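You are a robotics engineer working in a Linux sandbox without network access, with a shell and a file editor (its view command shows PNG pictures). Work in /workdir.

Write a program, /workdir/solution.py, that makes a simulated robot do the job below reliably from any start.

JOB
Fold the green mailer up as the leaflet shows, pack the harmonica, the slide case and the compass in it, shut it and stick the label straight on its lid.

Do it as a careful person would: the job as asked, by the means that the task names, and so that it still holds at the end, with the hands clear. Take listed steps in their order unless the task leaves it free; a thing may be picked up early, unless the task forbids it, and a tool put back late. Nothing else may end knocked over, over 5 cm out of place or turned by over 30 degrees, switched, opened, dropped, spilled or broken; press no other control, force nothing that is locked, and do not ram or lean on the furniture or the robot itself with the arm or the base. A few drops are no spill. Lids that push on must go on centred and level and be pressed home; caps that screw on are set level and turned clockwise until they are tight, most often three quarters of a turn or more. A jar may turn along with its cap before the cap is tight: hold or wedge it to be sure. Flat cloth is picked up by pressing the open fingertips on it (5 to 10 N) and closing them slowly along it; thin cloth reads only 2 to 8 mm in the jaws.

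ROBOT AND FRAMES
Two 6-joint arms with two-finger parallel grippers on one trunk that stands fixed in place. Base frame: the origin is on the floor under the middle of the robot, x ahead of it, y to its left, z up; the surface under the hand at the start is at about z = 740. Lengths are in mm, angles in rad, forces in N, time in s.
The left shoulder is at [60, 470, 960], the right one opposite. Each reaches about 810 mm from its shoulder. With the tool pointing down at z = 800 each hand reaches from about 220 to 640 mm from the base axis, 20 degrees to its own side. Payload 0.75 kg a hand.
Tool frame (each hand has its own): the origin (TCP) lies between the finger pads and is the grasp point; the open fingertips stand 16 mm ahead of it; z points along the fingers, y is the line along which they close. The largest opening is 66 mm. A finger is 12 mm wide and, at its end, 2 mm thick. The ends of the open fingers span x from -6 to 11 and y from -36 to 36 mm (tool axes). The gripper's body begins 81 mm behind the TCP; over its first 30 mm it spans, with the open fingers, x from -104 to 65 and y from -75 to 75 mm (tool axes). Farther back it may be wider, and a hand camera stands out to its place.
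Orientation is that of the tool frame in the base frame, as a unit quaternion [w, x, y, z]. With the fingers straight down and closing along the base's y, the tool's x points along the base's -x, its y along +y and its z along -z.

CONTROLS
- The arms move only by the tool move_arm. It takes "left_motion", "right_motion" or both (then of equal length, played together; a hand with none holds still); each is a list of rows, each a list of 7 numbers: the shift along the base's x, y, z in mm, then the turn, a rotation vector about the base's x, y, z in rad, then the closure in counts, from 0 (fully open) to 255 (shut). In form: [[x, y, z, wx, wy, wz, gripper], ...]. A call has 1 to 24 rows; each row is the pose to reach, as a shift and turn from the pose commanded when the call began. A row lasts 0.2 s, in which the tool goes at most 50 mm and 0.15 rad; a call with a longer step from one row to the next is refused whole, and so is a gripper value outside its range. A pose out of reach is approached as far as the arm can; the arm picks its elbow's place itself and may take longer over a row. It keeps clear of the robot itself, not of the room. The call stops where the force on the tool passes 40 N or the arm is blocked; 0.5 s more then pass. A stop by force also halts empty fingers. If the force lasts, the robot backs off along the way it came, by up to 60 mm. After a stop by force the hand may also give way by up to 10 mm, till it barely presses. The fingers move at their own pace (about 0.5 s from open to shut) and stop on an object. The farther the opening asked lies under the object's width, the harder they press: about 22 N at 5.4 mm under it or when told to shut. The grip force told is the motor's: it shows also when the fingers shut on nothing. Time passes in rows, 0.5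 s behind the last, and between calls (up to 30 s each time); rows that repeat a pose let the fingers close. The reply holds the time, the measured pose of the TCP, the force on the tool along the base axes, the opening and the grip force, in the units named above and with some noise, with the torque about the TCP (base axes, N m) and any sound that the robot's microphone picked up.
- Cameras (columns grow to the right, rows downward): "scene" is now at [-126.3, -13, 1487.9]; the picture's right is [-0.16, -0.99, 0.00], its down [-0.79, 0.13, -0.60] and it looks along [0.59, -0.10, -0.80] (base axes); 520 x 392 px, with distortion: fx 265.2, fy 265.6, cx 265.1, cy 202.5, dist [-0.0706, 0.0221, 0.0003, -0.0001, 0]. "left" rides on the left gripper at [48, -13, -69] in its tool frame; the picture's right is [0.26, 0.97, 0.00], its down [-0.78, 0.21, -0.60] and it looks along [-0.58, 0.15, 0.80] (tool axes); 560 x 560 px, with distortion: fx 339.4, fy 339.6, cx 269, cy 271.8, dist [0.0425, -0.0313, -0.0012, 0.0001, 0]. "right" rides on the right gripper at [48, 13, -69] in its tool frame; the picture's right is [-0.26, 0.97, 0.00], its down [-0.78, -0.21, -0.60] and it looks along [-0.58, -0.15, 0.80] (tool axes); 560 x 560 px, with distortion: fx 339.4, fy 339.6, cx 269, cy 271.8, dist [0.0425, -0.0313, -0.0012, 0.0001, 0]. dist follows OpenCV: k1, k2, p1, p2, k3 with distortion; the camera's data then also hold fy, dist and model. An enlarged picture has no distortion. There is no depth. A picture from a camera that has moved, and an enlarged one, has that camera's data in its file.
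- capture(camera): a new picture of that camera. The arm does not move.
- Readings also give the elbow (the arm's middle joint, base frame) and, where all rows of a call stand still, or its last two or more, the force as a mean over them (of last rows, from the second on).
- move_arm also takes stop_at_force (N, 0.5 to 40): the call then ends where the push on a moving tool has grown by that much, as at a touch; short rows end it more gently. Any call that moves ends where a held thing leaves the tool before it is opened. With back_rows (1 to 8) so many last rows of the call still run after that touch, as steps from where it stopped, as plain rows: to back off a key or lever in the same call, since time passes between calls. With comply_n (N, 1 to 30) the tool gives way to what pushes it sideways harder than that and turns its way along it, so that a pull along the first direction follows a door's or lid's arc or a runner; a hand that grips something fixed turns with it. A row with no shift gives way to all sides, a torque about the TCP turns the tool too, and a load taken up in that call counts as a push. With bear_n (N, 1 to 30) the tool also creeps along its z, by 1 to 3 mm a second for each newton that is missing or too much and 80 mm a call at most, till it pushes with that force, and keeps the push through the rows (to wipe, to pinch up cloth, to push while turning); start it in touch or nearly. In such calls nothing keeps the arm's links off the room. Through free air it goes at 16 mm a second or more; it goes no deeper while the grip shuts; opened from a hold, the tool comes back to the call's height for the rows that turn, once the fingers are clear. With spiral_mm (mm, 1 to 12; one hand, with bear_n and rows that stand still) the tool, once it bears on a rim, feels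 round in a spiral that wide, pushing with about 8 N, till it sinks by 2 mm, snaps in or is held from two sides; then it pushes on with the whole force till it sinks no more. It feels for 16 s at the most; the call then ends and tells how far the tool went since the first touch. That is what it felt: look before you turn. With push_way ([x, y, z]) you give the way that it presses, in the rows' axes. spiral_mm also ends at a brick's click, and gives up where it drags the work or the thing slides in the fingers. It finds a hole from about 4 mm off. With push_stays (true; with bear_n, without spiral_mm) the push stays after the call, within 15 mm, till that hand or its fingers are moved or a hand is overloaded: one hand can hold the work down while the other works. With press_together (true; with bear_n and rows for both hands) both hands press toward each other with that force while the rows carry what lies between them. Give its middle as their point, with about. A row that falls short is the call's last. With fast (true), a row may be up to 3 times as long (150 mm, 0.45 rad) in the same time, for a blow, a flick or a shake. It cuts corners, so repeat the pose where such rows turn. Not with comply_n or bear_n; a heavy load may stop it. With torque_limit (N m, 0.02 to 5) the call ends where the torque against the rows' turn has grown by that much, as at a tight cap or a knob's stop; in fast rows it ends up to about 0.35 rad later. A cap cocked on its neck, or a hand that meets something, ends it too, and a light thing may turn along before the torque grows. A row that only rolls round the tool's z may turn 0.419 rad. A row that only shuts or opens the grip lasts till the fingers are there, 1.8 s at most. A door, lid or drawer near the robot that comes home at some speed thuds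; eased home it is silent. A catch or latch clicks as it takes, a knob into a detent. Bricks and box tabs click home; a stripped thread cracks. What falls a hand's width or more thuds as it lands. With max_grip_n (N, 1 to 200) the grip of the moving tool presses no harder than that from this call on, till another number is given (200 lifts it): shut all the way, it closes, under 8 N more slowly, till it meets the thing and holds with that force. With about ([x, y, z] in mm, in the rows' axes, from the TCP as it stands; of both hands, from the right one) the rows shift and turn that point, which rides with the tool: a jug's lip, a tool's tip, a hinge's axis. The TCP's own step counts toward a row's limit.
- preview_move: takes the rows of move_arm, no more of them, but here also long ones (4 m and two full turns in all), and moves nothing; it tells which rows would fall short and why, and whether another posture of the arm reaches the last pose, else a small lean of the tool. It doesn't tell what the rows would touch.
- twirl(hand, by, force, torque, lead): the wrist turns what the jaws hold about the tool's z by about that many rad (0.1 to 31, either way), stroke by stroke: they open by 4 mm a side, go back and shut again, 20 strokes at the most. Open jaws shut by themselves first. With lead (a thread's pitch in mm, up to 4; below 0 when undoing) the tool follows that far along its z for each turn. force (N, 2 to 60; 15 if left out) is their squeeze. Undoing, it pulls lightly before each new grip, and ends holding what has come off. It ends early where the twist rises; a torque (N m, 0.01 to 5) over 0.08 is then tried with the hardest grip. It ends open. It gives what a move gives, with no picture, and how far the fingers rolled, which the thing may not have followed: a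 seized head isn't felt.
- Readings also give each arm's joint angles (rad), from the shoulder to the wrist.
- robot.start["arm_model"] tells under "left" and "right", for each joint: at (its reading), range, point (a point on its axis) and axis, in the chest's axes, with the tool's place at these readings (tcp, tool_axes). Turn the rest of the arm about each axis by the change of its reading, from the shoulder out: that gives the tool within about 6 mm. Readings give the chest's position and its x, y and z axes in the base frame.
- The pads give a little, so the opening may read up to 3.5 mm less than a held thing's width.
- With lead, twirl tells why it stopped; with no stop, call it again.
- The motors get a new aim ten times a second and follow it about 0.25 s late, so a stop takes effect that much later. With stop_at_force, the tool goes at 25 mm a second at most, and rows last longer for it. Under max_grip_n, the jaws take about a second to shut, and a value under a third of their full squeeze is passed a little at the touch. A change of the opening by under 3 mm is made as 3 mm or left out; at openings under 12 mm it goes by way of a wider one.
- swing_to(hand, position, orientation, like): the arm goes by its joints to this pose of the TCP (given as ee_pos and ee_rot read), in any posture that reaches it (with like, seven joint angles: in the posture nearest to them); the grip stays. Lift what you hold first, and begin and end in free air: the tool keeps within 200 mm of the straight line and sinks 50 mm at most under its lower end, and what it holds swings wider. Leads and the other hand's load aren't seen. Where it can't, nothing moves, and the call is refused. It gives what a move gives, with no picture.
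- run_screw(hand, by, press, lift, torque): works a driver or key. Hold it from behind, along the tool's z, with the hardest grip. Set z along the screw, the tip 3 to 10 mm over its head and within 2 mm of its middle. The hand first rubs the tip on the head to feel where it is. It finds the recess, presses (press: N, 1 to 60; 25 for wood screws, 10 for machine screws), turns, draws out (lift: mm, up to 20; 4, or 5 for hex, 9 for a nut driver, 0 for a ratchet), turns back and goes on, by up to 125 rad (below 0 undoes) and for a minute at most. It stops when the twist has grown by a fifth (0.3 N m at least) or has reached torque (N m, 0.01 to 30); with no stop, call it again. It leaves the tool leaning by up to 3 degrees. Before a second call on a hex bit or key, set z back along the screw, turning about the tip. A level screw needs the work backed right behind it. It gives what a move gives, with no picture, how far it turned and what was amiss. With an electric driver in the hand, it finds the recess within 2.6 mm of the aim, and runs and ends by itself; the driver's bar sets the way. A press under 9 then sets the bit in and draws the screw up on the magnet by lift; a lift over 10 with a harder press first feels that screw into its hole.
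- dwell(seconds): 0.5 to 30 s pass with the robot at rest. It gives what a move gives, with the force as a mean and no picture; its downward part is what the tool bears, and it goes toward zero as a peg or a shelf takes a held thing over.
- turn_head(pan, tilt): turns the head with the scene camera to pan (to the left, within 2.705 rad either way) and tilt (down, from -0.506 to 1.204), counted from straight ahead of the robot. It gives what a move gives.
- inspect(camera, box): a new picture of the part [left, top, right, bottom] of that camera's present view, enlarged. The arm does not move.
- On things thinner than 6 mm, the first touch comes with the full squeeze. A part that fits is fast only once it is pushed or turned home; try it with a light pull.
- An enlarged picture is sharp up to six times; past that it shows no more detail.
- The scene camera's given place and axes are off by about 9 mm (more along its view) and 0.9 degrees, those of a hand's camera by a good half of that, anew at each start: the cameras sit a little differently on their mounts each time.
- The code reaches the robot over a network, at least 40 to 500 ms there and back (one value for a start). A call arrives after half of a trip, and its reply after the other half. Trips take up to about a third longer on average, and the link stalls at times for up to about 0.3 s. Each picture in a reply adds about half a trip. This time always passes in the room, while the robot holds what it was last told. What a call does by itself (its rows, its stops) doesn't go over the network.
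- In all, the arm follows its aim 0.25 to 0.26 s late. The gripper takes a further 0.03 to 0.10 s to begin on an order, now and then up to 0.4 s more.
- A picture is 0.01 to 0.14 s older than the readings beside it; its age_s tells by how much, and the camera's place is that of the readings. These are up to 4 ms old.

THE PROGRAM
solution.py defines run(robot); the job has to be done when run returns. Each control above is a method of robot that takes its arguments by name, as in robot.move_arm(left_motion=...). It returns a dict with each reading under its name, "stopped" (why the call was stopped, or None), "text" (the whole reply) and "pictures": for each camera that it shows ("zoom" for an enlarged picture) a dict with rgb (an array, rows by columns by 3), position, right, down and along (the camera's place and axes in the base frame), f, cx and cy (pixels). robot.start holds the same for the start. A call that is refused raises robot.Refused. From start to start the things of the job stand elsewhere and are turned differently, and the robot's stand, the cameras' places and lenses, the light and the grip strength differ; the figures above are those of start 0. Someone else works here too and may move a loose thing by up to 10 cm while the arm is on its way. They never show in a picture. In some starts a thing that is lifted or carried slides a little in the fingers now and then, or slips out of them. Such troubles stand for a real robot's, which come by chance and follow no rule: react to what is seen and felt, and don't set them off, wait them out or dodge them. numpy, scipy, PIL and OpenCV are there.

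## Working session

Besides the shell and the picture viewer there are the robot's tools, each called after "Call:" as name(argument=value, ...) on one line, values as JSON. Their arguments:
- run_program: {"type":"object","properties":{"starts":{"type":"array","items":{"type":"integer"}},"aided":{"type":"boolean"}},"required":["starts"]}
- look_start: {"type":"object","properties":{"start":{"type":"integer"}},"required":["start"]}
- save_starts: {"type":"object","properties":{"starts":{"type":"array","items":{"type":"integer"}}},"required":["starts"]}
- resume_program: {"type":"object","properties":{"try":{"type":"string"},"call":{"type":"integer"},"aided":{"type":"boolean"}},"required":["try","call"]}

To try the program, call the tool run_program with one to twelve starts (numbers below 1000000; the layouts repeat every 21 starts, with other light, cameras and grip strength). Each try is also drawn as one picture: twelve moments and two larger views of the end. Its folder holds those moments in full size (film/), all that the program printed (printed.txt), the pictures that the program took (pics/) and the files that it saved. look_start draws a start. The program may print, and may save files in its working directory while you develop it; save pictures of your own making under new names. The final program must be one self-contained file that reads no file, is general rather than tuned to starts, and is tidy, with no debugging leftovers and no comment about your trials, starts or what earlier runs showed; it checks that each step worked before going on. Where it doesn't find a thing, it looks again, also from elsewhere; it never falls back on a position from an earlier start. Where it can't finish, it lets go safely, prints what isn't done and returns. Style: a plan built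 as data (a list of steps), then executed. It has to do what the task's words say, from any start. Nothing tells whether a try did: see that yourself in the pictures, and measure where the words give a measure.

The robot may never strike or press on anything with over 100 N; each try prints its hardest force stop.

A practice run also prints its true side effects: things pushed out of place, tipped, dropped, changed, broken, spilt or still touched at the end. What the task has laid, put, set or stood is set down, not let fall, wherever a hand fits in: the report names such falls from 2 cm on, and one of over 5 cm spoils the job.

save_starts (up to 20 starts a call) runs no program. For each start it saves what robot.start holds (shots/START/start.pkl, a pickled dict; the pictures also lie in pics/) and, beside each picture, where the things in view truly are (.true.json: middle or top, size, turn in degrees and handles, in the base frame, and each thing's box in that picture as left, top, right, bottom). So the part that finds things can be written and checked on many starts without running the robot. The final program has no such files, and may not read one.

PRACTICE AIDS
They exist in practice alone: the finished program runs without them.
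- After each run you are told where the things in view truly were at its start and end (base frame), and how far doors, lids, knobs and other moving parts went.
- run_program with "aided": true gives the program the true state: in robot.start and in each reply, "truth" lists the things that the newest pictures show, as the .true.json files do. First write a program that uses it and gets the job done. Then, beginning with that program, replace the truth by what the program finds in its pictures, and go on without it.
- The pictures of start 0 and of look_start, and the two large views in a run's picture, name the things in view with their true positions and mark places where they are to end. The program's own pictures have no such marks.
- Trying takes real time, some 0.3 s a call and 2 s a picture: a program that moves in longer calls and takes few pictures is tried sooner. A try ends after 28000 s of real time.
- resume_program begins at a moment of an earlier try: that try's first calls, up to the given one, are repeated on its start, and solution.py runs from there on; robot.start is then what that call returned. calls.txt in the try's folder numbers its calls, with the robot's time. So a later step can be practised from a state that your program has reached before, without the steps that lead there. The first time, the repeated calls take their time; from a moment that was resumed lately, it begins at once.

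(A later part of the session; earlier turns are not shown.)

Call:
run_program(starts=[0], aided=true)

```text
start 0: the program ran to its end; ended at 7 s after 11 calls; force stops 0; side effects: none; picture: runs/002_start0/film.png
truly, at the start (base frame, mm): green mailer middle [363.0, -69.0, 741.0], turned -113.0 degrees; harmonica middle [482.0, -531.0, 757.0], turned -179.0 degrees; green mailer inside top [367.0, -71.0, 743.0], turned -113.0 degrees; slide case middle [508.0, -362.0, 756.0], turned -178.0 degrees; compass middle [465.0, -445.0, 756.0], turned 158.0 degrees; label middle [400.0, 259.0, 815.0], turned -92.0 degrees; green mailer front wall middle [285.0, -36.0, 741.0], turned to 0.0 degrees (shut 90.0, open 0.0); green mailer left front ear middle [333.0, 74.0, 741.0], turned to -0.0 degrees (shut 90.0, open 0.0); green mailer left outer wall middle [413.0, 48.0, 741.0], turned to -0.0 degrees (shut 90.0, open 0.0); green mailer right front ear middle [239.0, -147.0, 741.0], turned to -0.0 degrees (shut 90.0, open 0.0); green mailer left wall top middle [426.0, 78.0, 741.0], turned to 0.0 degrees (shut 90.0, open 0.0); green mailer right outer wall middle [314.0, -187.0, 741.0], turned to -0.0 degrees (shut 90.0, open 0.0); green mailer back wall middle [442.0, -103.0, 741.0], turned to -0.0 degrees (shut 90.0, open 0.0); green mailer left inner wall middle [438.0, 107.0, 741.0], turned to 0.0 degrees (shut 90.0, open 0.0); green mailer left back ear middle [488.0, 8.0, 741.0], turned to 0.0 degrees (shut 90.0, open 0.0); green mailer right wall top middle [301.0, -216.0, 741.0], turned to 0.0 degrees (shut 90.0, open 0.0)
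truly, at the end (base frame, mm): green mailer middle [363.0, -69.0, 741.0], turned -113.0 degrees; harmonica middle [482.0, -531.0, 757.0], turned -179.0 degrees; green mailer inside top [367.0, -71.0, 743.0], turned -113.0 degrees; slide case middle [508.0, -362.0, 756.0], turned -178.0 degrees; compass middle [465.0, -445.0, 756.0], turned 158.0 degrees; label middle [400.0, 259.0, 815.0], turned -92.0 degrees; label feeder middle [445.0, 258.0, 777.0], turned -92.0 degrees; green mailer right inner wall middle [289.0, -246.0, 741.0], turned to 0.0 degrees (shut 90.0, open 0.0); keepsake board middle [485.0, -446.0, 744.0], turned 178.0 degrees; green mailer right wall top middle [301.0, -216.0, 741.0], turned to 0.0 degrees (shut 90.0, open 0.0); green mailer right back ear middle [394.0, -212.0, 741.0], turned to 0.0 degrees (shut 90.0, open 0.0); green mailer right outer wall middle [314.0, -187.0, 741.0], turned to -0.0 degrees (shut 90.0, open 0.0); green mailer right lid wing middle [478.0, -236.0, 741.0], turned to 0.0 degrees (shut 90.0, open 0.0); green mailer right front ear middle [239.0, -147.0, 741.0], turned to -0.0 degrees (shut 90.0, open 0.0); green mailer left inner wall middle [438.0, 107.0, 741.0], turned to 0.0 degrees (shut 90.0, open 0.0); green mailer left front ear middle [333.0, 74.0, 741.0], turned to -0.0 degrees (shut 90.0, open 0.0)
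truly, parts that move: green mailer front wall turns from 90 (shut) to 0 (open) degrees: 0 at the start, 0 to 0 on the way, 0 at the end; green mailer left front ear turns from 90 (shut) to 0 (open) degrees: -0 at the start, -0 to -0 on the way, -0 at the end; green mailer left outer wall turns from 90 (shut) to 0 (open) degrees: -0 at the start, -0 to -0 on the way, -0 at the end; green mailer right front ear turns from 90 (shut) to 0 (open) degrees: -0 at the start, -0 to -0 on the way, -0 at the end; green mailer left wall top turns from 90 (shut) to 0 (open) degrees: 0 at the start, 0 to 0 on the way, 0 at the end; green mailer right outer wall turns from 90 (shut) to 0 (open) degrees: -0 at the start, -0 to -0 on the way, -0 at the end; green mailer back wall turns from 90 (shut) to 0 (open) degrees: -0 at the start, -0 to -0 on the way, -0 at the end; green mailer left inner wall turns from 90 (shut) to 0 (open) degrees: 0 at the start, 0 to 0 on the way, 0 at the end
0.0], 'pivot': [321.0, 52.0, 741.0], 'now': -0.0, 'shut_open': [90.0, 0.0]}]
3.75 times; it has an f, cx and cy of its own {'position': array([-126.3,  -13. , 1487.9]), 'right': array([-0.1592, -0.9872,  0.    ]), 'down': array([-0.7891,  0.1272, -0.601 ]), 'along': array([ 0.5933, -0.0957, -0.7993]), 'f': 993.8, 'cx': 454.0, 'cy': 569.7, 'age_s': 0.027, 'rgb': (392, 520, 3)}
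5.29 times; it has an f, cx and cy of its own {'position': array([-126.3,  -13. , 1487.9]), 'right': array([-0.1592, -0.9872,  0.    ]), 'down': array([-0.7891,  0.1272, -0.601 ]), 'along': array([ 0.5933, -0.0957, -0.7993]), 'f': 1403.4, 'cx': 694.5, 'cy': 804.5, 'age_s': 0.036, 'rgb': (392, 520, 3)}
5.37 times; it has an f, cx and cy of its own {'position': array([-126.3,  -13. , 1487.9]), 'right': array([-0.1592, -0.9872,  0.    ]), 'down': array([-0.7891,  0.1272, -0.601 ]), 'along': array([ 0.5933, -0.0957, -0.7993]), 'f': 1423.7, 'cx': 370.6, 'cy': 809.5, 'age_s': 0.038, 'rgb': (392, 520, 3)}
5.42 times; it has an f, cx and cy of its own {'position': array([-126.3,  -13. , 1487.9]), 'right': array([-0.1592, -0.9872,  0.    ]), 'down': array([-0.7891,  0.1272, -0.601 ]), 'along': array([ 0.5933, -0.0957, -0.7993]), 'f': 1437.5, 'cx': 674.1, 'cy': 594.9, 'age_s': 0.029, 'rgb': (392, 520, 3)}
5.47 times; it has an f, cx and cy of its own {'position': array([-126.3,  -13. , 1487.9]), 'right': array([-0.1592, -0.9872,  0.    ]), 'down': array([-0.7891,  0.1272, -0.601 ]), 'along': array([ 0.5933, -0.0957, -0.7993]), 'f': 1449.8, 'cx': 343.8, 'cy': 651.4, 'age_s': 0.021, 'rgb': (392, 520, 3)}
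2.98 times; it has an f, cx and cy of its own {'position': array([-126.3,  -13. , 1487.9]), 'right': array([-0.1592, -0.9872,  0.    ]), 'down': array([-0.7891,  0.1272, -0.601 ]), 'along': array([ 0.5933, -0.0957, -0.7993]), 'f': 791.5, 'cx': 290.6, 'cy': 188.2, 'age_s': 0.033, 'rgb': (392, 520, 3)}
6.40 times; it has an f, cx and cy of its own {'position': array([-126.3,  -13. , 1487.9]), 'right': array([-0.1592, -0.9872,  0.    ]), 'down': array([-0.7891,  0.1272, -0.601 ]), 'along': array([ 0.5933, -0.0957, -0.7993]), 'f': 1697.8, 'cx': 975.6, 'cy': 179.4, 'age_s': 0.045, 'rgb': (392, 520, 3)}
5.63 times; it has an f, cx and cy of its own {'position': array([-126.3,  -13. , 1487.9]), 'right': array([-0.1592, -0.9872,  0.    ]), 'down': array([-0.7891,  0.1272, -0.601 ]), 'along': array([ 0.5933, -0.0957, -0.7993]), 'f': 1492.9, 'cx': -225.2, 'cy': 338.9, 'age_s': 0.033, 'rgb': (392, 520, 3)}
```

```bash
cd /workdir; ls -R runs/002_start0 | head -50; cat runs/002_start0/calls.txt; head -c 1500 runs/002_start0/printed.txt; python3 -c "
import cv2,numpy as np,glob
f=sorted(glob.glob('runs/002_start0/pics/*zoom*.png'))
ims=[cv2.imread(x) for x in f]
ims+= [cv2.imread(sorted(glob.glob('runs/002_start0/pics/*scene*.png'))[-1])]
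cv2.imwrite('pics/a.png',np.vstack([np.hstack(ims[r*3:r*3+3]) for r in range(3)]))"
```

```text
runs/002_start0:
calls.txt
film
film.png
pics
printed.txt
solution.py

runs/002_start0/film:
00_0s.png
01_0s.png
02_0s.png
03_4s.png
04_4s.png
05_4s.png
06_4s.png
07_4s.png
08_4s.png
09_7s.png
10_7s.png
11_7s.png

runs/002_start0/pics:
000_left.json
000_left.png
000_right.json
000_right.png
000_scene.json
000_scene.png
003_scene.json
003_scene.png
004_zoom.json
004_zoom.png
005_zoom.json
005_zoom.png
006_zoom.json
006_zoom.png
007_zoom.json
007_zoom.png
008_zoom.json
008_zoom.png
009_zoom.json
009_zoom.png
010_zoom.json
010_zoom.png
011_zoom.json
011_zoom.png
1 2.1 s swing_to
2 3.5 s swing_to
3 3.8 s capture
4 4.2 s inspect
5 4.6 s inspect
6 5.0 s inspect
7 5.4 s inspect
8 5.8 s inspect
9 6.2 s inspect
10 6.6 s inspect
11 7.0 s inspect
dict_keys(['stopped', 'text', 'time', 'left_ee_pos', 'left_ee_rot', 'left_ft_force', 'left_moment', 'left_width', 'left_grasp_force', 'left_joint angles', 'left_elbow', 'right_ee_pos', 'right_ee_rot', 'right_ft_force', 'right_moment', 'right_width', 'right_grasp_force', 'right_joint angles', 'right_elbow', 'chest position', 'chest axes', 'head pan, tilt', 'truth', 'pictures', 'arm_model'])
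time: 2.1
left_ee_pos: [300.2, 378.3, 994.8]
left_ee_rot: [-0.012, 0.002, 1.0, 0.005]
left_ft_force: [4.7, -1.7, 1.1]
left_moment: [0.11, 0.19, 0.03]
left_width: 66.0
left_grasp_force: 0.1
left_joint angles: [0.365, -0.291, 0.0, 2.098, 0.0, 1.363, 0.36]
left_elbow: [32.8, 480.1, 1264.2]
right_ee_pos: [346.8, -313.5, 1021.8]
right_ee_rot: [-0.003, -0.001, 1.0, -0.003]
right_ft_force: [-3.7, -1.1, -2.1]
right_moment: [0.05, -0.1, -0.03]
right_width: 66.0
right_grasp_force: 0.2
right_joint angles: [0.501, -0.093, 0.0, 1.806, -0.002, 1.438, 0.497]
right_elbow: [87.9, -455.1, 1263.9]
chest position: [0.1, 0.0, 959.8]
chest axes: [[1.0, 0.0001, 0.0], [-0.0001, 1.0, 0.0], [0.0, 0.0, 1.0]]
head pan, tilt: [-0.161, 0.927]
taken
[{'name': 'green mailer', 'centre': [363.0, -69.0, 741.0], 'size': [196.0, 113.0, 3.0], 'yaw': -113.0, 'tilt': 0, 'foot_top_z': [740.0, 743.0]}, {'name': 'harmonica', 'centre': [482.0, -531.0, 757.0], 'size': [100.0, 27.0, 18.0], 'yaw': -179.0, 'tilt': 0, 'foot_top_z': [748.0, 766.0]}, {'name': 'green mailer inside', 'top': [367.0, -71.0, 743.0], 'size': [152.0, 86.0], 'yaw':
```

View /workdir/pics/a.png

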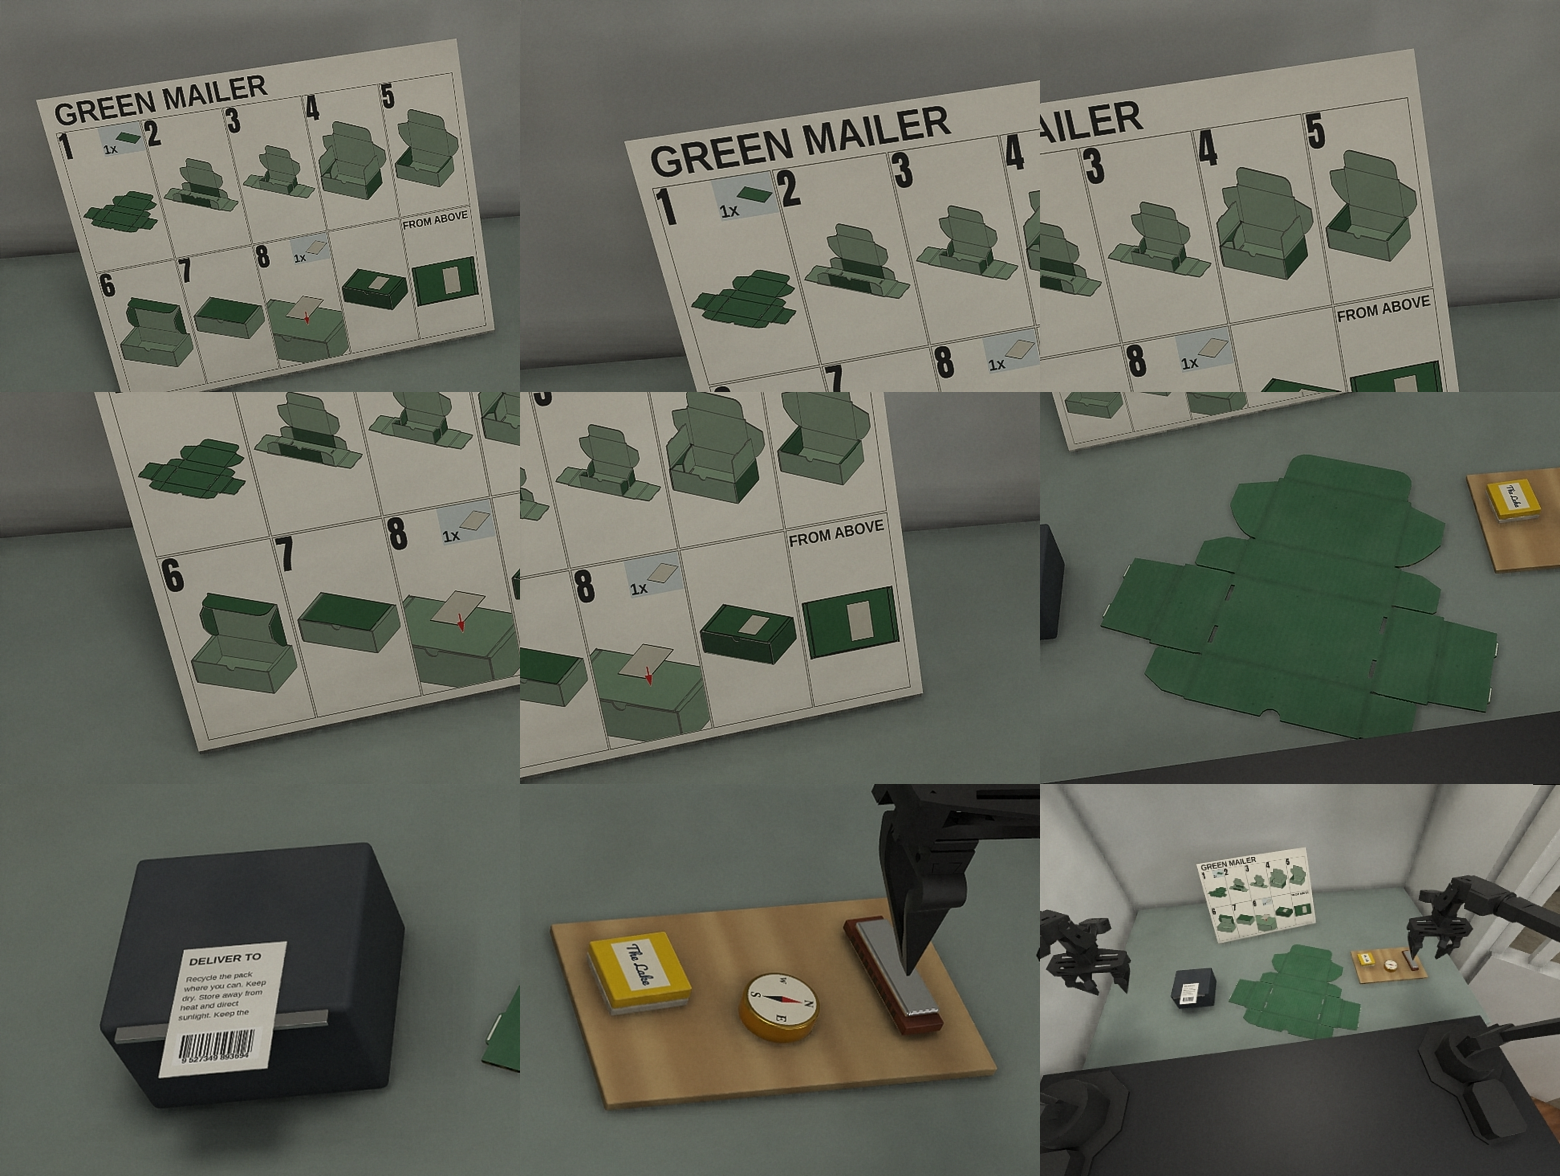

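```bash
cd /workdir; python3 -c "
import ast,numpy as np
for l in open('runs/002_start0/printed.txt'):
    if l.startswith('[{'):
        T=ast.literal_eval(l)
        c=np.array([363,-69,740.]);a=np.radians(-113);R=np.array([[np.cos(a),-np.sin(a),0],[np.sin(a),np.cos(a),0],[0,0,1]])
        for t in T:
            if 'pivot' in t: print(t['name'],'c',((np.array(t['centre'])-c)@R).round(),'piv',((np.array(t['pivot'])-c)@R).round(),'ax',(np.array(t['axis'])@R).round(1),t['shut_open'],[((np.array(h)-c)@R).round() for h in t.get('handles',[])])
            else: print(t)
"
```

```text
{'name': 'green mailer', 'centre': [363.0, -69.0, 741.0], 'size': [196.0, 113.0, 3.0], 'yaw': -113.0, 'tilt': 0, 'foot_top_z': [740.0, 743.0]}
{'name': 'harmonica', 'centre': [482.0, -531.0, 757.0], 'size': [100.0, 27.0, 18.0], 'yaw': -179.0, 'tilt': 0, 'foot_top_z': [748.0, 766.0]}
{'name': 'green mailer inside', 'top': [367.0, -71.0, 743.0], 'size': [152.0, 86.0], 'yaw': -113.0}
{'name': 'slide case', 'centre': [508.0, -362.0, 756.0], 'size': [54.0, 54.0, 17.0], 'yaw': -178.0, 'tilt': 0, 'foot_top_z': [748.0, 765.0]}
{'name': 'compass', 'centre': [465.0, -445.0, 756.0], 'size': [50.0, 50.0, 16.0], 'yaw': 158.0, 'tilt': 0, 'foot_top_z': [748.0, 764.0]}
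{'name': 'label', 'centre': [400.0, 259.0, 815.0], 'size': [50.0, 76.0, 0.0], 'yaw': -92.0, 'tilt': 0, 'foot_top_z': [815.0, 816.0]}
{'name': 'label feeder', 'centre': [445.0, 258.0, 777.0], 'size': [120.0, 118.0, 75.0], 'yaw': -92.0, 'tilt': 0, 'foot_top_z': [740.0, 815.0]}
green mailer right inner wall c [192.   1.   1.] piv [163.   1.   1.] ax [ 0. -1.  0.] [90.0, 0.0] [array([212.,   1.,   1.])]
{'name': 'keepsake board', 'centre': [485.0, -446.0, 744.0], 'size': [160.0, 260.0, 8.0], 'yaw': 178.0, 'tilt': 0, 'foot_top_z': [740.0, 748.0]}
green mailer right wall top c [160.   0.   1.] piv [156.   0.   1.] ax [ 0. -1.  0.] [90.0, 0.0] []
green mailer right back ear c [120.  84.   1.] piv [95. 87.  1.] ax [ 0. -1.  0.] [90.0, 0.0] [array([139.,  81.,   1.])]
green mailer right outer wall c [128.   1.   1.] piv [99.  1.  1.] ax [ 0. -1.  0.] [90.0, 0.0] []
green mailer right lid wing c [109. 171.   1.] piv [ 87. 168.   1.] ax [ 0. -1.  0.] [90.0, 0.0] [array([128., 182.,   1.])]
green mailer right front ear c [120. -84.   1.] piv [ 95. -86.   1.] ax [ 0. -1.  0.] [90.0, 0.0] [array([139., -80.,   1.])]
green mailer left inner wall c [-191.    0.    1.] piv [-163.    0.    1.] ax [-0.  1.  0.] [90.0, 0.0] [array([-212.,    0.,    1.])]
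green mailer left front ear c [-120.  -83.    1.] piv [-95. -86.   1.] ax [-0.  1.  0.] [90.0, 0.0] [array([-139.,  -80.,    1.])]
```

View /workdir/runs/002_start0/film.png

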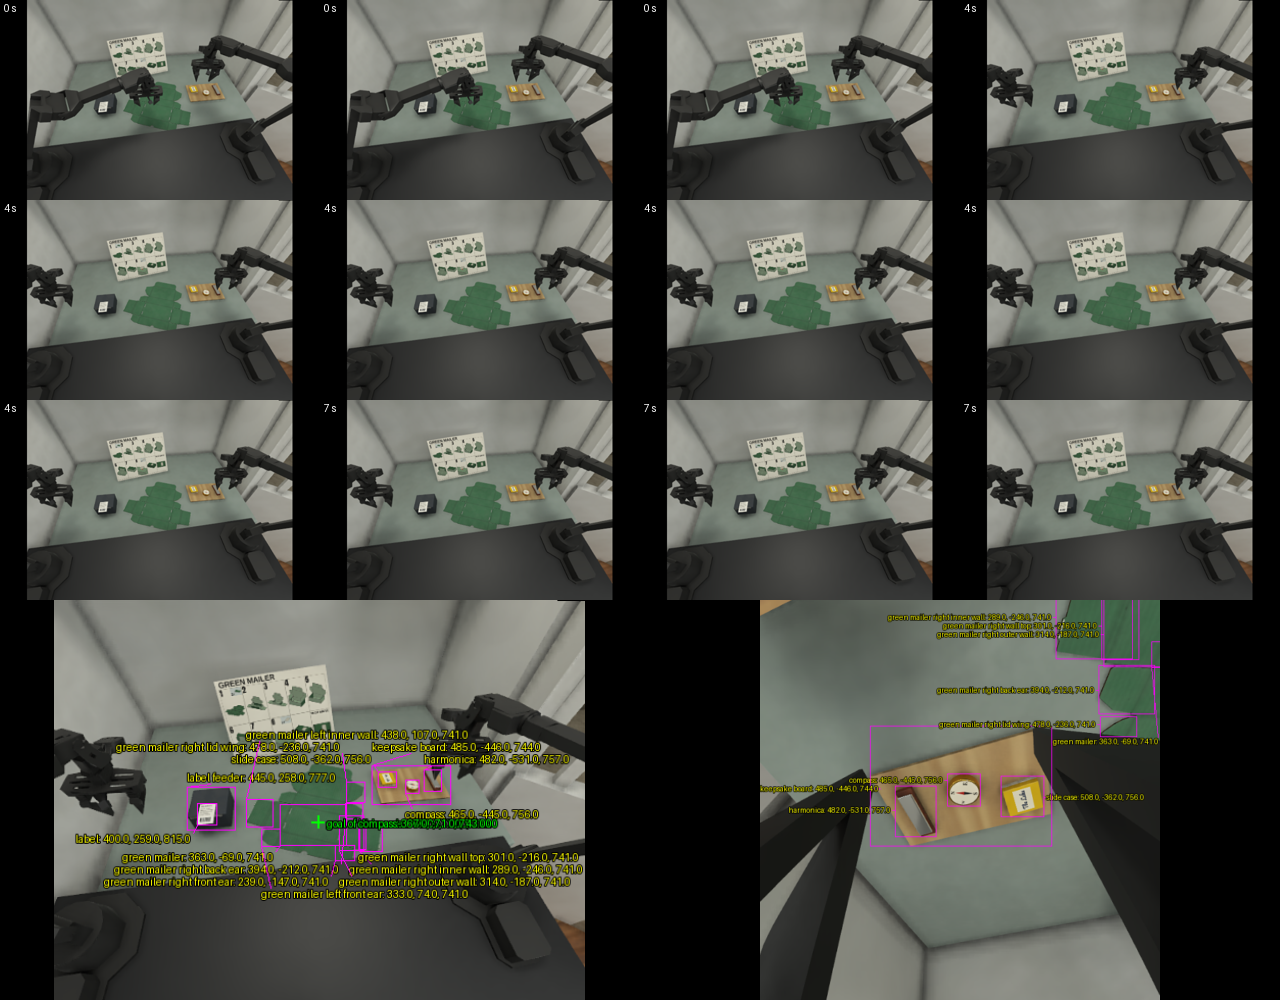

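```bash
cd /workdir; cat > solution.py <<'EOF'
import numpy as np
from scipy.spatial.transform import Rotation as Ro
DOWN=np.array([[-1,0,0],[0,1,0],[0,0,-1.]])
def q(R):
    x=Ro.from_matrix(R).as_quat(); return [float(x[3]),float(x[0]),float(x[1]),float(x[2])]
def run(robot):
    R=Ro.from_euler('y',-25,degrees=True).as_matrix()@DOWN
    r=robot.swing_to(hand='right',position=[300,-420,1000],orientation=[0,0,1,0])
    r=robot.swing_to(hand='left',position=[520,0,1000],orientation=q(R))
    r=robot.capture(camera='left')
    print(r['truth'])
    for box in ([150,200,400,450],):
        r=robot.inspect(camera='left',box=box)
    R=Ro.from_euler('y',35,degrees=True).as_matrix()@DOWN
    r=robot.swing_to(hand='left',position=[300,-30,1000],orientation=q(R))
    r=robot.capture(camera='left')
    print(r['truth'])
    r=robot.swing_to(hand='left',position=[300,380,1000],orientation=[0,0,1,0])
    r=robot.turn_head(pan=0.0,tilt=0.95)
    print(r['text'], r['pictures'].keys())
    r=robot.capture(camera='scene')
    print(r['truth'])
    r=robot.move_arm(left_motion=[[0,0,0,0,0,0,255]]*3)
    print(r['text'], r['pictures'].keys())
    print(r.get('truth'))
    r=robot.capture(camera='left')
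    for yaw in (0,90):
        R=Ro.from_euler('z',-yaw,degrees=True).as_matrix()@Ro.from_euler('y',-30,degrees=True).as_matrix()@DOWN
        r=robot.swing_to(hand='left',position=[300,0,1100],orientation=q(R))
        r=robot.capture(camera='scene')
        r=robot.inspect(camera='scene',box=[160,60,360,210])
EOF
```

```text
(no output)
```

Call:
run_program(starts=[11], aided=true)

```text
start 11: the program crashed; ended at 2 s after 2 calls; force stops 0; side effects: none; picture: runs/003_start11/film.png
truly, at the start (base frame, mm): green mailer middle [356.0, -4.0, 741.0], turned -90.0 degrees; harmonica middle [379.0, -297.0, 757.0], turned 5.0 degrees; green mailer inside top [360.0, -4.0, 743.0], turned -90.0 degrees; slide case middle [365.0, -468.0, 756.0], turned 6.0 degrees; compass middle [402.0, -382.0, 756.0], turned -18.0 degrees; label middle [367.0, 372.0, 815.0], turned -97.0 degrees; green mailer front wall middle [271.0, -4.0, 741.0], turned to 0.0 degrees (shut 90.0, open 0.0); green mailer left front ear middle [272.0, 116.0, 741.0], turned to -0.0 degrees (shut 90.0, open 0.0); green mailer left outer wall middle [357.0, 123.0, 741.0], turned to -0.0 degrees (shut 90.0, open 0.0); green mailer right front ear middle [271.0, -123.0, 741.0], turned to -0.0 degrees (shut 90.0, open 0.0); green mailer back wall middle [442.0, -5.0, 741.0], turned to -0.0 degrees (shut 90.0, open 0.0); green mailer right outer wall middle [355.0, -132.0, 741.0], turned to -0.0 degrees (shut 90.0, open 0.0); green mailer left wall top middle [357.0, 156.0, 741.0], turned to 0.0 degrees (shut 90.0, open 0.0); green mailer left back ear middle [441.0, 115.0, 741.0], turned to 0.0 degrees (shut 90.0, open 0.0); green mailer right wall top middle [355.0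, -164.0, 741.0], turned to 0.0 degrees (shut 90.0, open 0.0); green mailer left inner wall middle [357.0, 187.0, 741.0], turned to 0.0 degrees (shut 90.0, open 0.0)
truly, at the end (base frame, mm): green mailer middle [356.0, -4.0, 741.0], turned -90.0 degrees; harmonica middle [379.0, -297.0, 757.0], turned 5.0 degrees; green mailer inside top [360.0, -4.0, 743.0], turned -90.0 degrees; slide case middle [365.0, -468.0, 756.0], turned 6.0 degrees; compass middle [402.0, -382.0, 756.0], turned -18.0 degrees; label middle [367.0, 372.0, 815.0], turned -97.0 degrees; green mailer front wall middle [271.0, -4.0, 741.0], turned to 0.0 degrees (shut 90.0, open 0.0); green mailer left front ear middle [272.0, 116.0, 741.0], turned to -0.0 degrees (shut 90.0, open 0.0); green mailer left outer wall middle [357.0, 123.0, 741.0], turned to -0.0 degrees (shut 90.0, open 0.0); green mailer right front ear middle [271.0, -123.0, 741.0], turned to -0.0 degrees (shut 90.0, open 0.0); green mailer back wall middle [442.0, -5.0, 741.0], turned to -0.0 degrees (shut 90.0, open 0.0); green mailer right outer wall middle [355.0, -132.0, 741.0], turned to -0.0 degrees (shut 90.0, open 0.0); green mailer left wall top middle [357.0, 156.0, 741.0], turned to 0.0 degrees (shut 90.0, open 0.0); keepsake board middle [382.0, -382.0, 744.0], turned 2.0 degrees; green mailer left back ear middle [441.0, 115.0, 741.0], turned to 0.0 degrees (shut 90.0, open 0.0); green mailer right wall top middle [355.0, -164.0, 741.0], turned to 0.0 degrees (shut 90.0, open 0.0)
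truly, parts that move: green mailer front wall turns from 90 (shut) to 0 (open) degrees: 0 at the start, 0 to 0 on the way, 0 at the end; green mailer left front ear turns from 90 (shut) to 0 (open) degrees: -0 at the start, -0 to -0 on the way, -0 at the end; green mailer left outer wall turns from 90 (shut) to 0 (open) degrees: -0 at the start, -0 to -0 on the way, -0 at the end; green mailer right front ear turns from 90 (shut) to 0 (open) degrees: -0 at the start, -0 to -0 on the way, -0 at the end; green mailer back wall turns from 90 (shut) to 0 (open) degrees: -0 at the start, -0 to -0 on the way, -0 at the end; green mailer right outer wall turns from 90 (shut) to 0 (open) degrees: -0 at the start, -0 to -0 on the way, -0 at the end; green mailer left wall top turns from 90 (shut) to 0 (open) degrees: 0 at the start, 0 to 0 on the way, 0 at the end; green mailer left back ear turns from 90 (shut) to 0 (open) degrees: 0 at the start, 0 to 0 on the way, 0 at the end
Traceback (most recent call last):
  File "solution.py", line 9, in run
    r=robot.swing_to(hand='left',position=[520,0,1000],orientation=q(R))
Refused: it found no way there; nothing moved
```

```bash
cd /workdir; mkdir -p dev; cat > dev/kin.py <<'EOF'
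import numpy as np, pickle
from scipy.spatial.transform import Rotation as Ro
def rv(v): return Ro.from_rotvec(v).as_matrix()
class Kin:
    def __init__(s,m,chest):
        idx=[0,1,3,4,5,6]
        s.at=np.array(m['at'])[idx]; s.rng=np.array(m['range'])[idx]
        s.pt=np.array(m['point'])[idx]+chest; s.ax=np.array(m['axis'])[idx]; s.ax/=np.linalg.norm(s.ax,axis=1)[:,None]
        s.tcp=np.array(m['tcp'])+chest; s.R=np.array(m['tool_axes']).T
    def fk(s,q,full=False):
        R=np.eye(3);t=np.zeros(3);P=[];A=[]
        for i in range(6):
            P.append(R@s.pt[i]+t);A.append(R@s.ax[i])
            r=rv(s.ax[i]*(q[i]-s.at[i])); t=t+R@(s.pt[i]-r@s.pt[i]); R=R@r
        if full: return R@s.tcp+t,R@s.R,np.array(P),np.array(A)
        return R@s.tcp+t,R@s.R
if __name__=='__main__':
    st=pickle.load(open('/workdir/shots/0/start.pkl','rb'))
    np.set_printoptions(precision=3,suppress=True)
    for h in ('left','right'):
        k=Kin(st['arm_model'][h],np.array(st['chest position']))
        for q in ([0,0,0,0,0,0],[0,0,np.pi/2,0,0,0],[0.3,0,np.pi/2,0,0,0],[0,0,np.pi/2,0.3,0,0],[0,0,np.pi/2,0,0,0.3]):
            p,R,P,A=k.fk(np.array(q),True);print(h,q,p);print(R.T);
            if q[0]==0 and q[3]==0 and q[5]==0: print(np.c_[P,A])
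EOF
python3 dev/kin.py | head -90; python3 -c "
import pickle
for i in range(0,20,3):
    s=pickle.load(open(f'shots/{i}/start.pkl','rb')); print(s['chest position'],s['arm_model']['left']['point'][1],s['left_ee_pos'],s['right_ee_pos'],s['head pan, tilt'])"
```

```text
left [0, 0, 0, 0, 0, 0] [ 119.547  470.026 1759.498]
[[ 1.    -0.001  0.001]
 [ 0.001  1.    -0.   ]
 [-0.001  0.     1.   ]]
[[  60.1    470.     911.8      0.       0.      -1.   ]
 [  60.1    470.     959.8      0.       1.       0.   ]
 [ 119.667  470.035 1259.77     0.       1.      -0.   ]
 [ 119.593  470.024 1459.772   -0.      -0.      -1.   ]
 [ 119.606  470.018 1559.775    0.       1.      -0.   ]
 [ 119.605  470.07  1664.587   -0.      -0.      -1.   ]]
left [0, 0, 1.5707963267948966, 0, 0, 0] [ 619.395  469.991 1259.891]
[[ 0.001 -0.001 -1.   ]
 [-0.     1.    -0.001]
 [ 1.     0.     0.001]]
[[  60.1    470.     911.8      0.       0.      -1.   ]
 [  60.1    470.     959.8      0.       1.       0.   ]
 [ 119.667  470.035 1259.77     0.       1.      -0.   ]
 [ 319.669  470.01  1259.845   -1.      -0.       0.   ]
 [ 419.672  469.997 1259.832    0.       1.      -0.   ]
 [ 524.485  470.041 1259.833   -1.      -0.       0.   ]]
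left [0.3, 0, 1.5707963267948966, 0, 0, 0] [ 594.412  304.708 1259.891]
[[ 0.    -0.001 -1.   ]
 [ 0.295  0.955 -0.001]
 [ 0.955 -0.296  0.001]]
left [0, 0, 1.5707963267948966, 0.3, 0, 0] [ 619.395  470.008 1259.895]
[[ 0.001 -0.296 -0.955]
 [-0.     0.955 -0.296]
 [ 1.     0.     0.001]]
left [0, 0, 1.5707963267948966, 0, 0, 0.3] [ 619.395  470.011 1259.904]
[[ 0.001 -0.296 -0.955]
 [-0.     0.955 -0.296]
 [ 1.     0.     0.001]]
right [0, 0, 0, 0, 0, 0] [ 119.549 -470.05  1759.435]
[[ 1.     0.001  0.001]
 [-0.001  1.     0.   ]
 [-0.001 -0.     1.   ]]
[[  60.1   -470.     911.7      0.       0.       1.   ]
 [  60.1   -470.     959.8     -0.       1.       0.   ]
 [ 119.683 -469.992 1259.762   -0.       1.       0.   ]
 [ 119.669 -470.02  1459.664   -0.      -0.       1.   ]
 [ 119.646 -470.038 1559.726   -0.       1.       0.   ]
 [ 119.701 -470.002 1664.432    0.      -0.       1.   ]]
right [0, 0, 1.5707963267948966, 0, 0, 0] [ 619.357 -470.037 1259.897]
[[ 0.001  0.001 -1.   ]
 [ 0.     1.     0.001]
 [ 1.    -0.     0.001]]
[[  60.1   -470.     911.7      0.       0.       1.   ]
 [  60.1   -470.     959.8     -0.       1.       0.   ]
 [ 119.683 -469.992 1259.762   -0.       1.       0.   ]
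 [ 319.586 -470.015 1259.776    1.      -0.       0.   ]
 [ 419.648 -470.031 1259.799    0.       1.       0.   ]
 [ 524.353 -469.992 1259.745    1.      -0.      -0.   ]]
right [0.3, 0, 1.5707963267948966, 0, 0, 0] [ 594.389 -304.764 1259.897]
[[ 0.     0.001 -1.   ]
 [-0.295  0.955  0.001]
 [ 0.955  0.295  0.001]]
right [0, 0, 1.5707963267948966, 0.3, 0, 0] [ 619.357 -470.069 1259.889]
[[ 0.001  0.296 -0.955]
 [ 0.     0.955  0.296]
 [ 1.    -0.     0.001]]
right [0, 0, 1.5707963267948966, 0, 0, 0.3] [ 619.357 -470.083 1259.878]
[[ 0.001  0.296 -0.955]
 [ 0.     0.955  0.296]
 [ 1.    -0.     0.001]]
[0.1, 0.0, 959.8] [60.0, 470.0, 0.0] [289.8, -3.9, 949.6] [346.7, -313.7, 1021.6] [-0.161, 0.927]
[-0.1, -0.2, 960.0] [60.0, 470.0, 0.0] [290.0, 5.6, 1051.1] [375.8, -358.2, 976.8] [-0.281, 1.011]
[-0.1, -0.0, 959.9] [60.0, 470.0, 0.0] [347.1, 68.6, 989.0] [466.8, -329.1, 999.4] [0.019, 1.068]
[-0.0, -0.0, 959.9] [60.0, 470.0, 0.0] [353.3, 26.3, 1030.4] [409.4, -414.6, 987.5] [-0.086, 1.066]
[0.1, -0.0, 960.1] [60.0, 470.0, 0.0] [352.9, 27.9, 990.3] [343.4, -239.3, 1051.9] [-0.127, 0.803]
[-0.0, 0.1, 959.9] [60.0, 470.0, 0.0] [288.0, 36.9, 1068.3] [412.4, -321.8, 1048.8] [0.091, 1.143]
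[-0.0, -0.1, 960.1] [60.0, 470.0, 0.0] [353.4, 24.9, 1014.0] [416.7, -388.2, 998.7] [-0.112, 1.065]
```

```bash
cd /workdir; cat > dev/geo.py <<'EOF'
import numpy as np
from scipy.spatial.transform import Rotation as Ro
def rv(v): return Ro.from_rotvec(np.asarray(v,float)).as_matrix()
def logR(R): return Ro.from_matrix(R).as_rotvec()
def Rx(d): return rv([np.radians(d),0,0])
def Ry(d): return rv([0,np.radians(d),0])
def Rz(d): return rv([0,0,np.radians(d)])
def q2R(q): return Ro.from_quat([q[1],q[2],q[3],q[0]]).as_matrix()
def R2q(R):
    x=Ro.from_matrix(R).as_quat(); return [float(x[3]),float(x[0]),float(x[1]),float(x[2])]
def unit(v): v=np.asarray(v,float); return v/np.linalg.norm(v)
DOWN=np.diag([-1.,1,-1])
SH={'left':np.array([60,470,960.]),'right':np.array([60,-470,960.])}
LO=np.array([-3.05,-1.815,0.035,-3.05,-1.83,-3.05]);HI=np.array([3.05,1.2217,3.1,3.05,2.199,3.05])
def ik(hand,p,R):
    """joint angles (6) with wrist pitch>=0 and the flipped one, plus wrist distance"""
    s=-1 if hand=='left' else 1
    w=np.asarray(p,float)-200*R[:,2]-SH[hand]
    az=np.arctan2(w[1],w[0]); r=np.hypot(w[0],w[1]); d=np.linalg.norm(w)
    a,b=np.hypot(59.55,300),300.; off=np.arctan2(59.55,300)
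    if d>a+b: return None,d
    e=np.arccos((d*d-a*a-b*b)/(2*a*b))
    th=np.arctan2(r,w[2])-np.arctan2(b*np.sin(e),a+b*np.cos(e))
    q2=th-off; q3=e+off
    M=(rv([0,0,az])@rv([0,q2+q3,0])).T@R
    A,B,C=Ro.from_matrix(M).as_euler('ZYZ')
    wrap=lambda x:(x+np.pi)%(2*np.pi)-np.pi
    return [np.array([s*az,q2,q3,s*A,B,s*C]),np.array([s*az,q2,q3,s*wrap(A+np.pi),-B,s*wrap(C+np.pi)])],d
def tool(z,y):
    z=unit(z);y=np.asarray(y,float);y=unit(y-z*(y@z));return np.c_[np.cross(y,z),y,z]
EOF
cd dev; python3 -c "
from geo import *
import pickle
s=pickle.load(open('../shots/0/start.pkl','rb'))
for h in ('left','right'): print(ik(h,s[h+'_ee_pos'],q2R(s[h+'_ee_rot'])),s[h+'_joint angles'])
for p,R in (([500,20,1000],Rz(-30)@Ry(-40)@DOWN),([520,50,1000],Ry(-20)@Rx(-25)@DOWN),([300,0,1000],Ry(30)@Rx(-15)@DOWN)): print(ik('left',p,R))
"
cd ..; cat > solution.py <<'EOF'
import sys; sys.path.insert(0,'/workdir/dev')
from geo import *
def run(robot):
    R=Ry(-20)@Rx(-25)@DOWN
    r=robot.swing_to(hand='right',position=[300,-420,1000],orientation=[0,0,1,0])
    r=robot.swing_to(hand='left',position=[520,50,1000],orientation=R2q(R))
    r=robot.capture(camera='left')
    print(r['truth'])
    R=Ry(30)@Rx(-15)@DOWN
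    r=robot.swing_to(hand='left',position=[300,0,1000],orientation=R2q(R))
    r=robot.capture(camera='left')
    print(r['truth'])
    r=robot.swing_to(hand='left',position=[300,380,1000],orientation=[0,0,1,0])
    r=robot.turn_head(pan=0.0,tilt=0.95)
    print(r['text'], r['pictures'].keys())
    r=robot.capture(camera='scene')
    r=robot.inspect(camera='scene',box=[180,130,340,250])
    print(r['truth'])
    r=robot.move_arm(left_motion=[[0,0,0,0,0,0,255]]*3)
    print(r['text'], r['pictures'].keys())
    print(r.get('truth'))
    r=robot.capture(camera='left')
    for yaw in (0,90):
        R=Rz(-yaw)@Ry(-30)@DOWN
        r=robot.swing_to(hand='left',position=[300,0,1100],orientation=R2q(R))
        r=robot.capture(camera='scene')
        r=robot.inspect(camera='scene',box=[160,60,360,210])
EOF
```

```text
([array([ 1.11955941e+00,  6.54948858e-01,  9.56104693e-01, -7.05835727e-04,
        1.54575401e+00,  1.11958245e+00]), array([ 1.11955941,  0.65494886,  0.95610469,  3.14088682, -1.54575401,
       -2.0220102 ])], np.float64(562.6216016399613)) [1.119, 0.654, 0.0, 0.958, 0.002, 1.545, 1.117]
([array([ 0.50059196, -0.09371869,  1.80721034, -0.00241404,  1.43624243,
        0.49892554]), array([ 0.50059196, -0.09371869,  1.80721034,  3.13917861, -1.43624243,
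       -2.64266712])], np.float64(419.6702512954467)) [0.501, -0.093, 0.0, 1.808, -0.002, 1.436, 0.497]
([array([ 0.8650951 ,  0.55338572,  1.11998495, -0.2983463 ,  0.82177153,
        0.47224401]), array([ 0.8650951 ,  0.55338572,  1.11998495,  2.84324635, -0.82177153,
       -2.66934864])], np.float64(542.3392259041063))
([array([0.70035477, 0.60936137, 0.96673793, 0.1443055 , 1.03107913,
       0.58187966]), array([ 0.70035477,  0.60936137,  0.96673793, -2.99728716, -1.03107913,
       -2.559713  ])], np.float64(561.4187815930378))
([array([0.89314107, 0.69158042, 0.83183195, 0.57511393, 1.71194428,
       1.01938755]), array([ 0.89314107,  0.69158042,  0.83183195, -2.56647872, -1.71194428,
       -2.1222051 ])], np.float64(575.4917202205487))
```

Call:
run_program(starts=[11], aided=true)

```text
start 11: the program ran to its end; ended at 20 s after 17 calls; force stops 0; side effects: none; picture: runs/004_start11/film.png
truly, at the start (base frame, mm): green mailer middle [356.0, -4.0, 741.0], turned -90.0 degrees; harmonica middle [379.0, -297.0, 757.0], turned 5.0 degrees; green mailer inside top [360.0, -4.0, 743.0], turned -90.0 degrees; slide case middle [365.0, -468.0, 756.0], turned 6.0 degrees; compass middle [402.0, -382.0, 756.0], turned -18.0 degrees; label middle [367.0, 372.0, 815.0], turned -97.0 degrees; green mailer front wall middle [271.0, -4.0, 741.0], turned to 0.0 degrees (shut 90.0, open 0.0); green mailer left front ear middle [272.0, 116.0, 741.0], turned to -0.0 degrees (shut 90.0, open 0.0); green mailer left outer wall middle [357.0, 123.0, 741.0], turned to -0.0 degrees (shut 90.0, open 0.0); green mailer right front ear middle [271.0, -123.0, 741.0], turned to -0.0 degrees (shut 90.0, open 0.0); green mailer back wall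 middle [442.0, -5.0, 741.0], turned to -0.0 degrees (shut 90.0, open 0.0); green mailer right outer wall middle [355.0, -132.0, 741.0], turned to -0.0 degrees (shut 90.0, open 0.0); green mailer left wall top middle [357.0, 156.0, 741.0], turned to 0.0 degrees (shut 90.0, open 0.0); green mailer left back ear middle [441.0, 115.0, 741.0], turned to 0.0 degrees (shut 90.0, open 0.0); green mailer right wall top middle [355.0, -164.0, 741.0], turned to 0.0 degrees (shut 90.0, open 0.0); green mailer left inner wall middle [357.0, 187.0, 741.0], turned to 0.0 degrees (shut 90.0, open 0.0)
truly, at the end (base frame, mm): green mailer middle [356.0, -4.0, 741.0], turned -90.0 degrees; harmonica middle [379.0, -297.0, 757.0], turned 5.0 degrees; green mailer inside top [360.0, -4.0, 743.0], turned -90.0 degrees; slide case middle [365.0, -468.0, 756.0], turned 6.0 degrees; compass middle [402.0, -382.0, 756.0], turned -18.0 degrees; label middle [367.0, 372.0, 815.0], turned -97.0 degrees; keepsake board middle [382.0, -382.0, 744.0], turned 2.0 degrees; green mailer front wall middle [271.0, -4.0, 741.0], turned to 0.0 degrees (shut 90.0, open 0.0); green mailer right inner wall middle [355.0, -196.0, 741.0], turned to 0.0 degrees (shut 90.0, open 0.0); green mailer left front ear middle [272.0, 116.0, 741.0], turned to -0.0 degrees (shut 90.0, open 0.0); green mailer right front ear middle [271.0, -123.0, 741.0], turned to -0.0 degrees (shut 90.0, open 0.0); green mailer left outer wall middle [357.0, 123.0, 741.0], turned to -0.0 degrees (shut 90.0, open 0.0); green mailer right outer wall middle [355.0, -132.0, 741.0], turned to -0.0 degrees (shut 90.0, open 0.0); green mailer back wall middle [442.0, -5.0, 741.0], turned to -0.0 degrees (shut 90.0, open 0.0); green mailer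 right wall top middle [355.0, -164.0, 741.0], turned to 0.0 degrees (shut 90.0, open 0.0); green mailer left wall top middle [357.0, 156.0, 741.0], turned to 0.0 degrees (shut 90.0, open 0.0)
truly, parts that move: green mailer front wall turns from 90 (shut) to 0 (open) degrees: 0 at the start, 0 to 0 on the way, 0 at the end; green mailer left front ear turns from 90 (shut) to 0 (open) degrees: -0 at the start, -0 to -0 on the way, -0 at the end; green mailer left outer wall turns from 90 (shut) to 0 (open) degrees: -0 at the start, -0 to -0 on the way, -0 at the end; green mailer right front ear turns from 90 (shut) to 0 (open) degrees: -0 at the start, -0 to -0 on the way, -0 at the end; green mailer back wall turns from 90 (shut) to 0 (open) degrees: -0 at the start, -0 to -0 on the way, -0 at the end; green mailer right outer wall turns from 90 (shut) to 0 (open) degrees: -0 at the start, -0 to -0 on the way, -0 at the end; green mailer left wall top turns from 90 (shut) to 0 (open) degrees: 0 at the start, 0 to 0 on the way, 0 at the end; green mailer left back ear turns from 90 (shut) to 0 (open) degrees: 0 at the start, 0 to 0 on the way, 0 at the end
 0, 'foot_top_z': [748.0, 766.0]}, {'name': 'green mailer inside', 'top': [360.0, -4.0, 743.0], 'size': [152.0, 86.0], 'yaw': -90.0}, {'name': 'slide case', 'centre': [365.0, -468.0, 756.0], 'size': [54.0, 54.0, 17.0], 'yaw': 6.0, 'tilt': 0, 'foot_top_z': [748.0, 765.0]}, {'name': 'compass', 'centre': [402.0, -382.0, 756.0], 'size': [50.0, 50.0, 16.0], 'yaw': -18.0, 'tilt': 0, 'foot_top_z': [748.0, 764.0]}, {'name': 'label', 'centre': [367.0, 372.0, 815.0], 'size': [50.0, 76.0, 0.0], 'yaw': -97.0, 'tilt': 0, 'foot_top_z': [815.0, 816.0]}, {'name': 'label feeder', 'centre': [412.0, 366.0, 777.0], 'size': [120.0, 118.0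, 75.0], 'yaw': -97.0, 'tilt': 0, 'foot_top_z': [740.0, 815.0]}, {'name': 'keepsake board', 'centre': [382.0, -382.0, 744.0], 'size': [160.0, 260.0, 8.0], 'yaw': 2.0, 'tilt': 0, 'foot_top_z': [740.0, 748.0]}, {'name': 'green mailer left inner wall', 'centre': [357.0, 187.0, 741.0], 'handles': [[357.0, 208.0, 741.0]], 'moves': 'turns', 'axis': [1.0, -0.01, 0.0], 'pivot': [357.0, 159.0, 741.0], 'now': 0.0, 'shut_open': [90.0, 0.0]}, {'name': 'green mailer left wall top', 'centre': [357.0, 156.0, 741.0], 'moves': 'turns', 'axis': [1.0, -0.01, 0.0], 'pivot': [357.0, 152.0, 741.0], 'now': 0.0, 'shut_open': [90.0, 0.0]}, {'name': 'green mailer right inner wall', 'centre': [355.0, -196.0, 741.0], 'handles': [[354.0, -217.0, 741.0]], 'moves': 'turns', 'axis': [-1.0, 0.01, 0.0], 'pivot': [355.0, -167.0, 741.0], 'now': 0.0, 'shut_open': [90.0, 0.0]}, {'name': 'green mailer left outer wall', 'centre': [357.0, 123.0, 741.0], 'moves': 'turns', 'axis': [1.0, -0.01, 0.0], 'pivot': [356.0, 94.0, 741.0], 'now': -0.0, 'shut_open': [90.0, 0.0]}, {'name': 'green mailer left front ear', 'centre': [272.0, 116.0, 741.0], 'handles': [[277.0, 136.0, 741.0]], 'moves': 'turns', 'axis': [1.0, -0.01, 0.0], 'pivot': [270.0, 91.0, 741.0], 'now': -0.0, 'shut_open': [90.0, 0.0]}, {'name': 'green mailer right wall top', 'centre': [355.0, -164.0, 741.0], 'moves': 'turns', 'axis': [-1.0, 0.01, 0.0], 'pivot': [355.0, -160.0, 741.0], 'now': 0.0, 'shut_open': [90.0, 0.0]}, {'name': 'green mailer right outer wall', 'centre': [355.0, -132.0, 741.0], 'moves': 'turns', 'axis': [-1.0, 0.01, 0.0], 'pivot': [355.0, -102.0, 741.0], 'now': -0.0, 'shut_open': [90.0, 0.0]}, {'name': 'green mailer left back ear', 'centre': [441.0, 115.0, 741.0], 'handles': [[437.0, 135.0, 741.0]], 'moves': 'turns', 'axis': [1.0, -0.01, 0.0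], 'pivot': [443.0, 90.0, 741.0], 'now': 0.0, 'shut_open': [90.0, 0.0]}]
```

```bash
cd /workdir; cat > dev/sheet.py <<'EOF'
import cv2,numpy as np,glob,sys,os
# usage: sheet.py out cols scale files...
def sheet(out,cols,scale,files):
    ims=[]
    for f in files:
        im=cv2.imread(f); im=cv2.resize(im,None,fx=scale,fy=scale,interpolation=cv2.INTER_AREA if scale<1 else cv2.INTER_CUBIC)
        cv2.putText(im,os.path.basename(f)[:-4],(3,14),0,0.5,(0,255,255),1); ims.append(im)
    H=max(i.shape[0] for i in ims);W=max(i.shape[1] for i in ims)
    rows=-(-len(ims)//cols);S=np.zeros((rows*H,cols*W,3),np.uint8)
    for k,im in enumerate(ims): S[k//cols*H:k//cols*H+im.shape[0],k%cols*W:k%cols*W+im.shape[1]]=im
    cv2.imwrite(out,S)
if __name__=='__main__': sheet(sys.argv[1],int(sys.argv[2]),float(sys.argv[3]),sys.argv[4:])
EOF
ls runs/004_start11/pics/*.png; grep -v "^\[{" runs/004_start11/printed.txt | tail -22; python3 dev/sheet.py pics/a.png 3 1 $(ls runs/004_start11/pics/*.png | tail -n +4)
```

```text
runs/004_start11/pics/000_left.png
runs/004_start11/pics/000_right.png
runs/004_start11/pics/000_scene.png
runs/004_start11/pics/003_left.png
runs/004_start11/pics/006_left.png
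runs/004_start11/pics/009_scene.png
runs/004_start11/pics/010_zoom.png
runs/004_start11/pics/012_left.png
runs/004_start11/pics/015_scene.png
runs/004_start11/pics/016_zoom.png
runs/004_start11/pics/018_scene.png
runs/004_start11/pics/019_zoom.png
left_ee_pos: [299.6, 378.8, 993.2]
left_ee_rot: [-0.014, -0.001, 1.0, 0.003]
left_ft_force: [3.2, -1.4, 0.1]
left_mean force: [3.71, -2.26, -0.07]
left_moment: [0.02, 0.03, 0.04]
left_width: 0.0
left_grasp_force: 19.2
left_joint angles: [0.36, -0.291, 0.0, 2.103, 0.005, 1.358, 0.36]
left_elbow: [31.9, 480.1, 1264.1]
right_ee_pos: [299.3, -420.4, 994.6]
right_ee_rot: [-0.011, 0.0, 1.0, -0.003]
right_ft_force: [2.5, 1.1, -0.6]
right_mean force: [2.87, 1.09, 0.13]
right_moment: [-0.05, 0.08, 0.0]
right_width: 65.9
right_grasp_force: 0.0
right_joint angles: [0.206, -0.339, 0.0, 2.14, 0.0, 1.363, 0.204]
right_elbow: [18.1, -479.1, 1263.1]
left joints allow a turn about the tool's z of: [3.316, -2.618]
chest position: [0.0, 0.1, 959.9]
chest axes: [[1.0, 0.0, 0.0], [0.0, 1.0, 0.0], [0.0, 0.0, 1.0]]
head pan, tilt: [-0.002, 0.949] dict_keys([])
```

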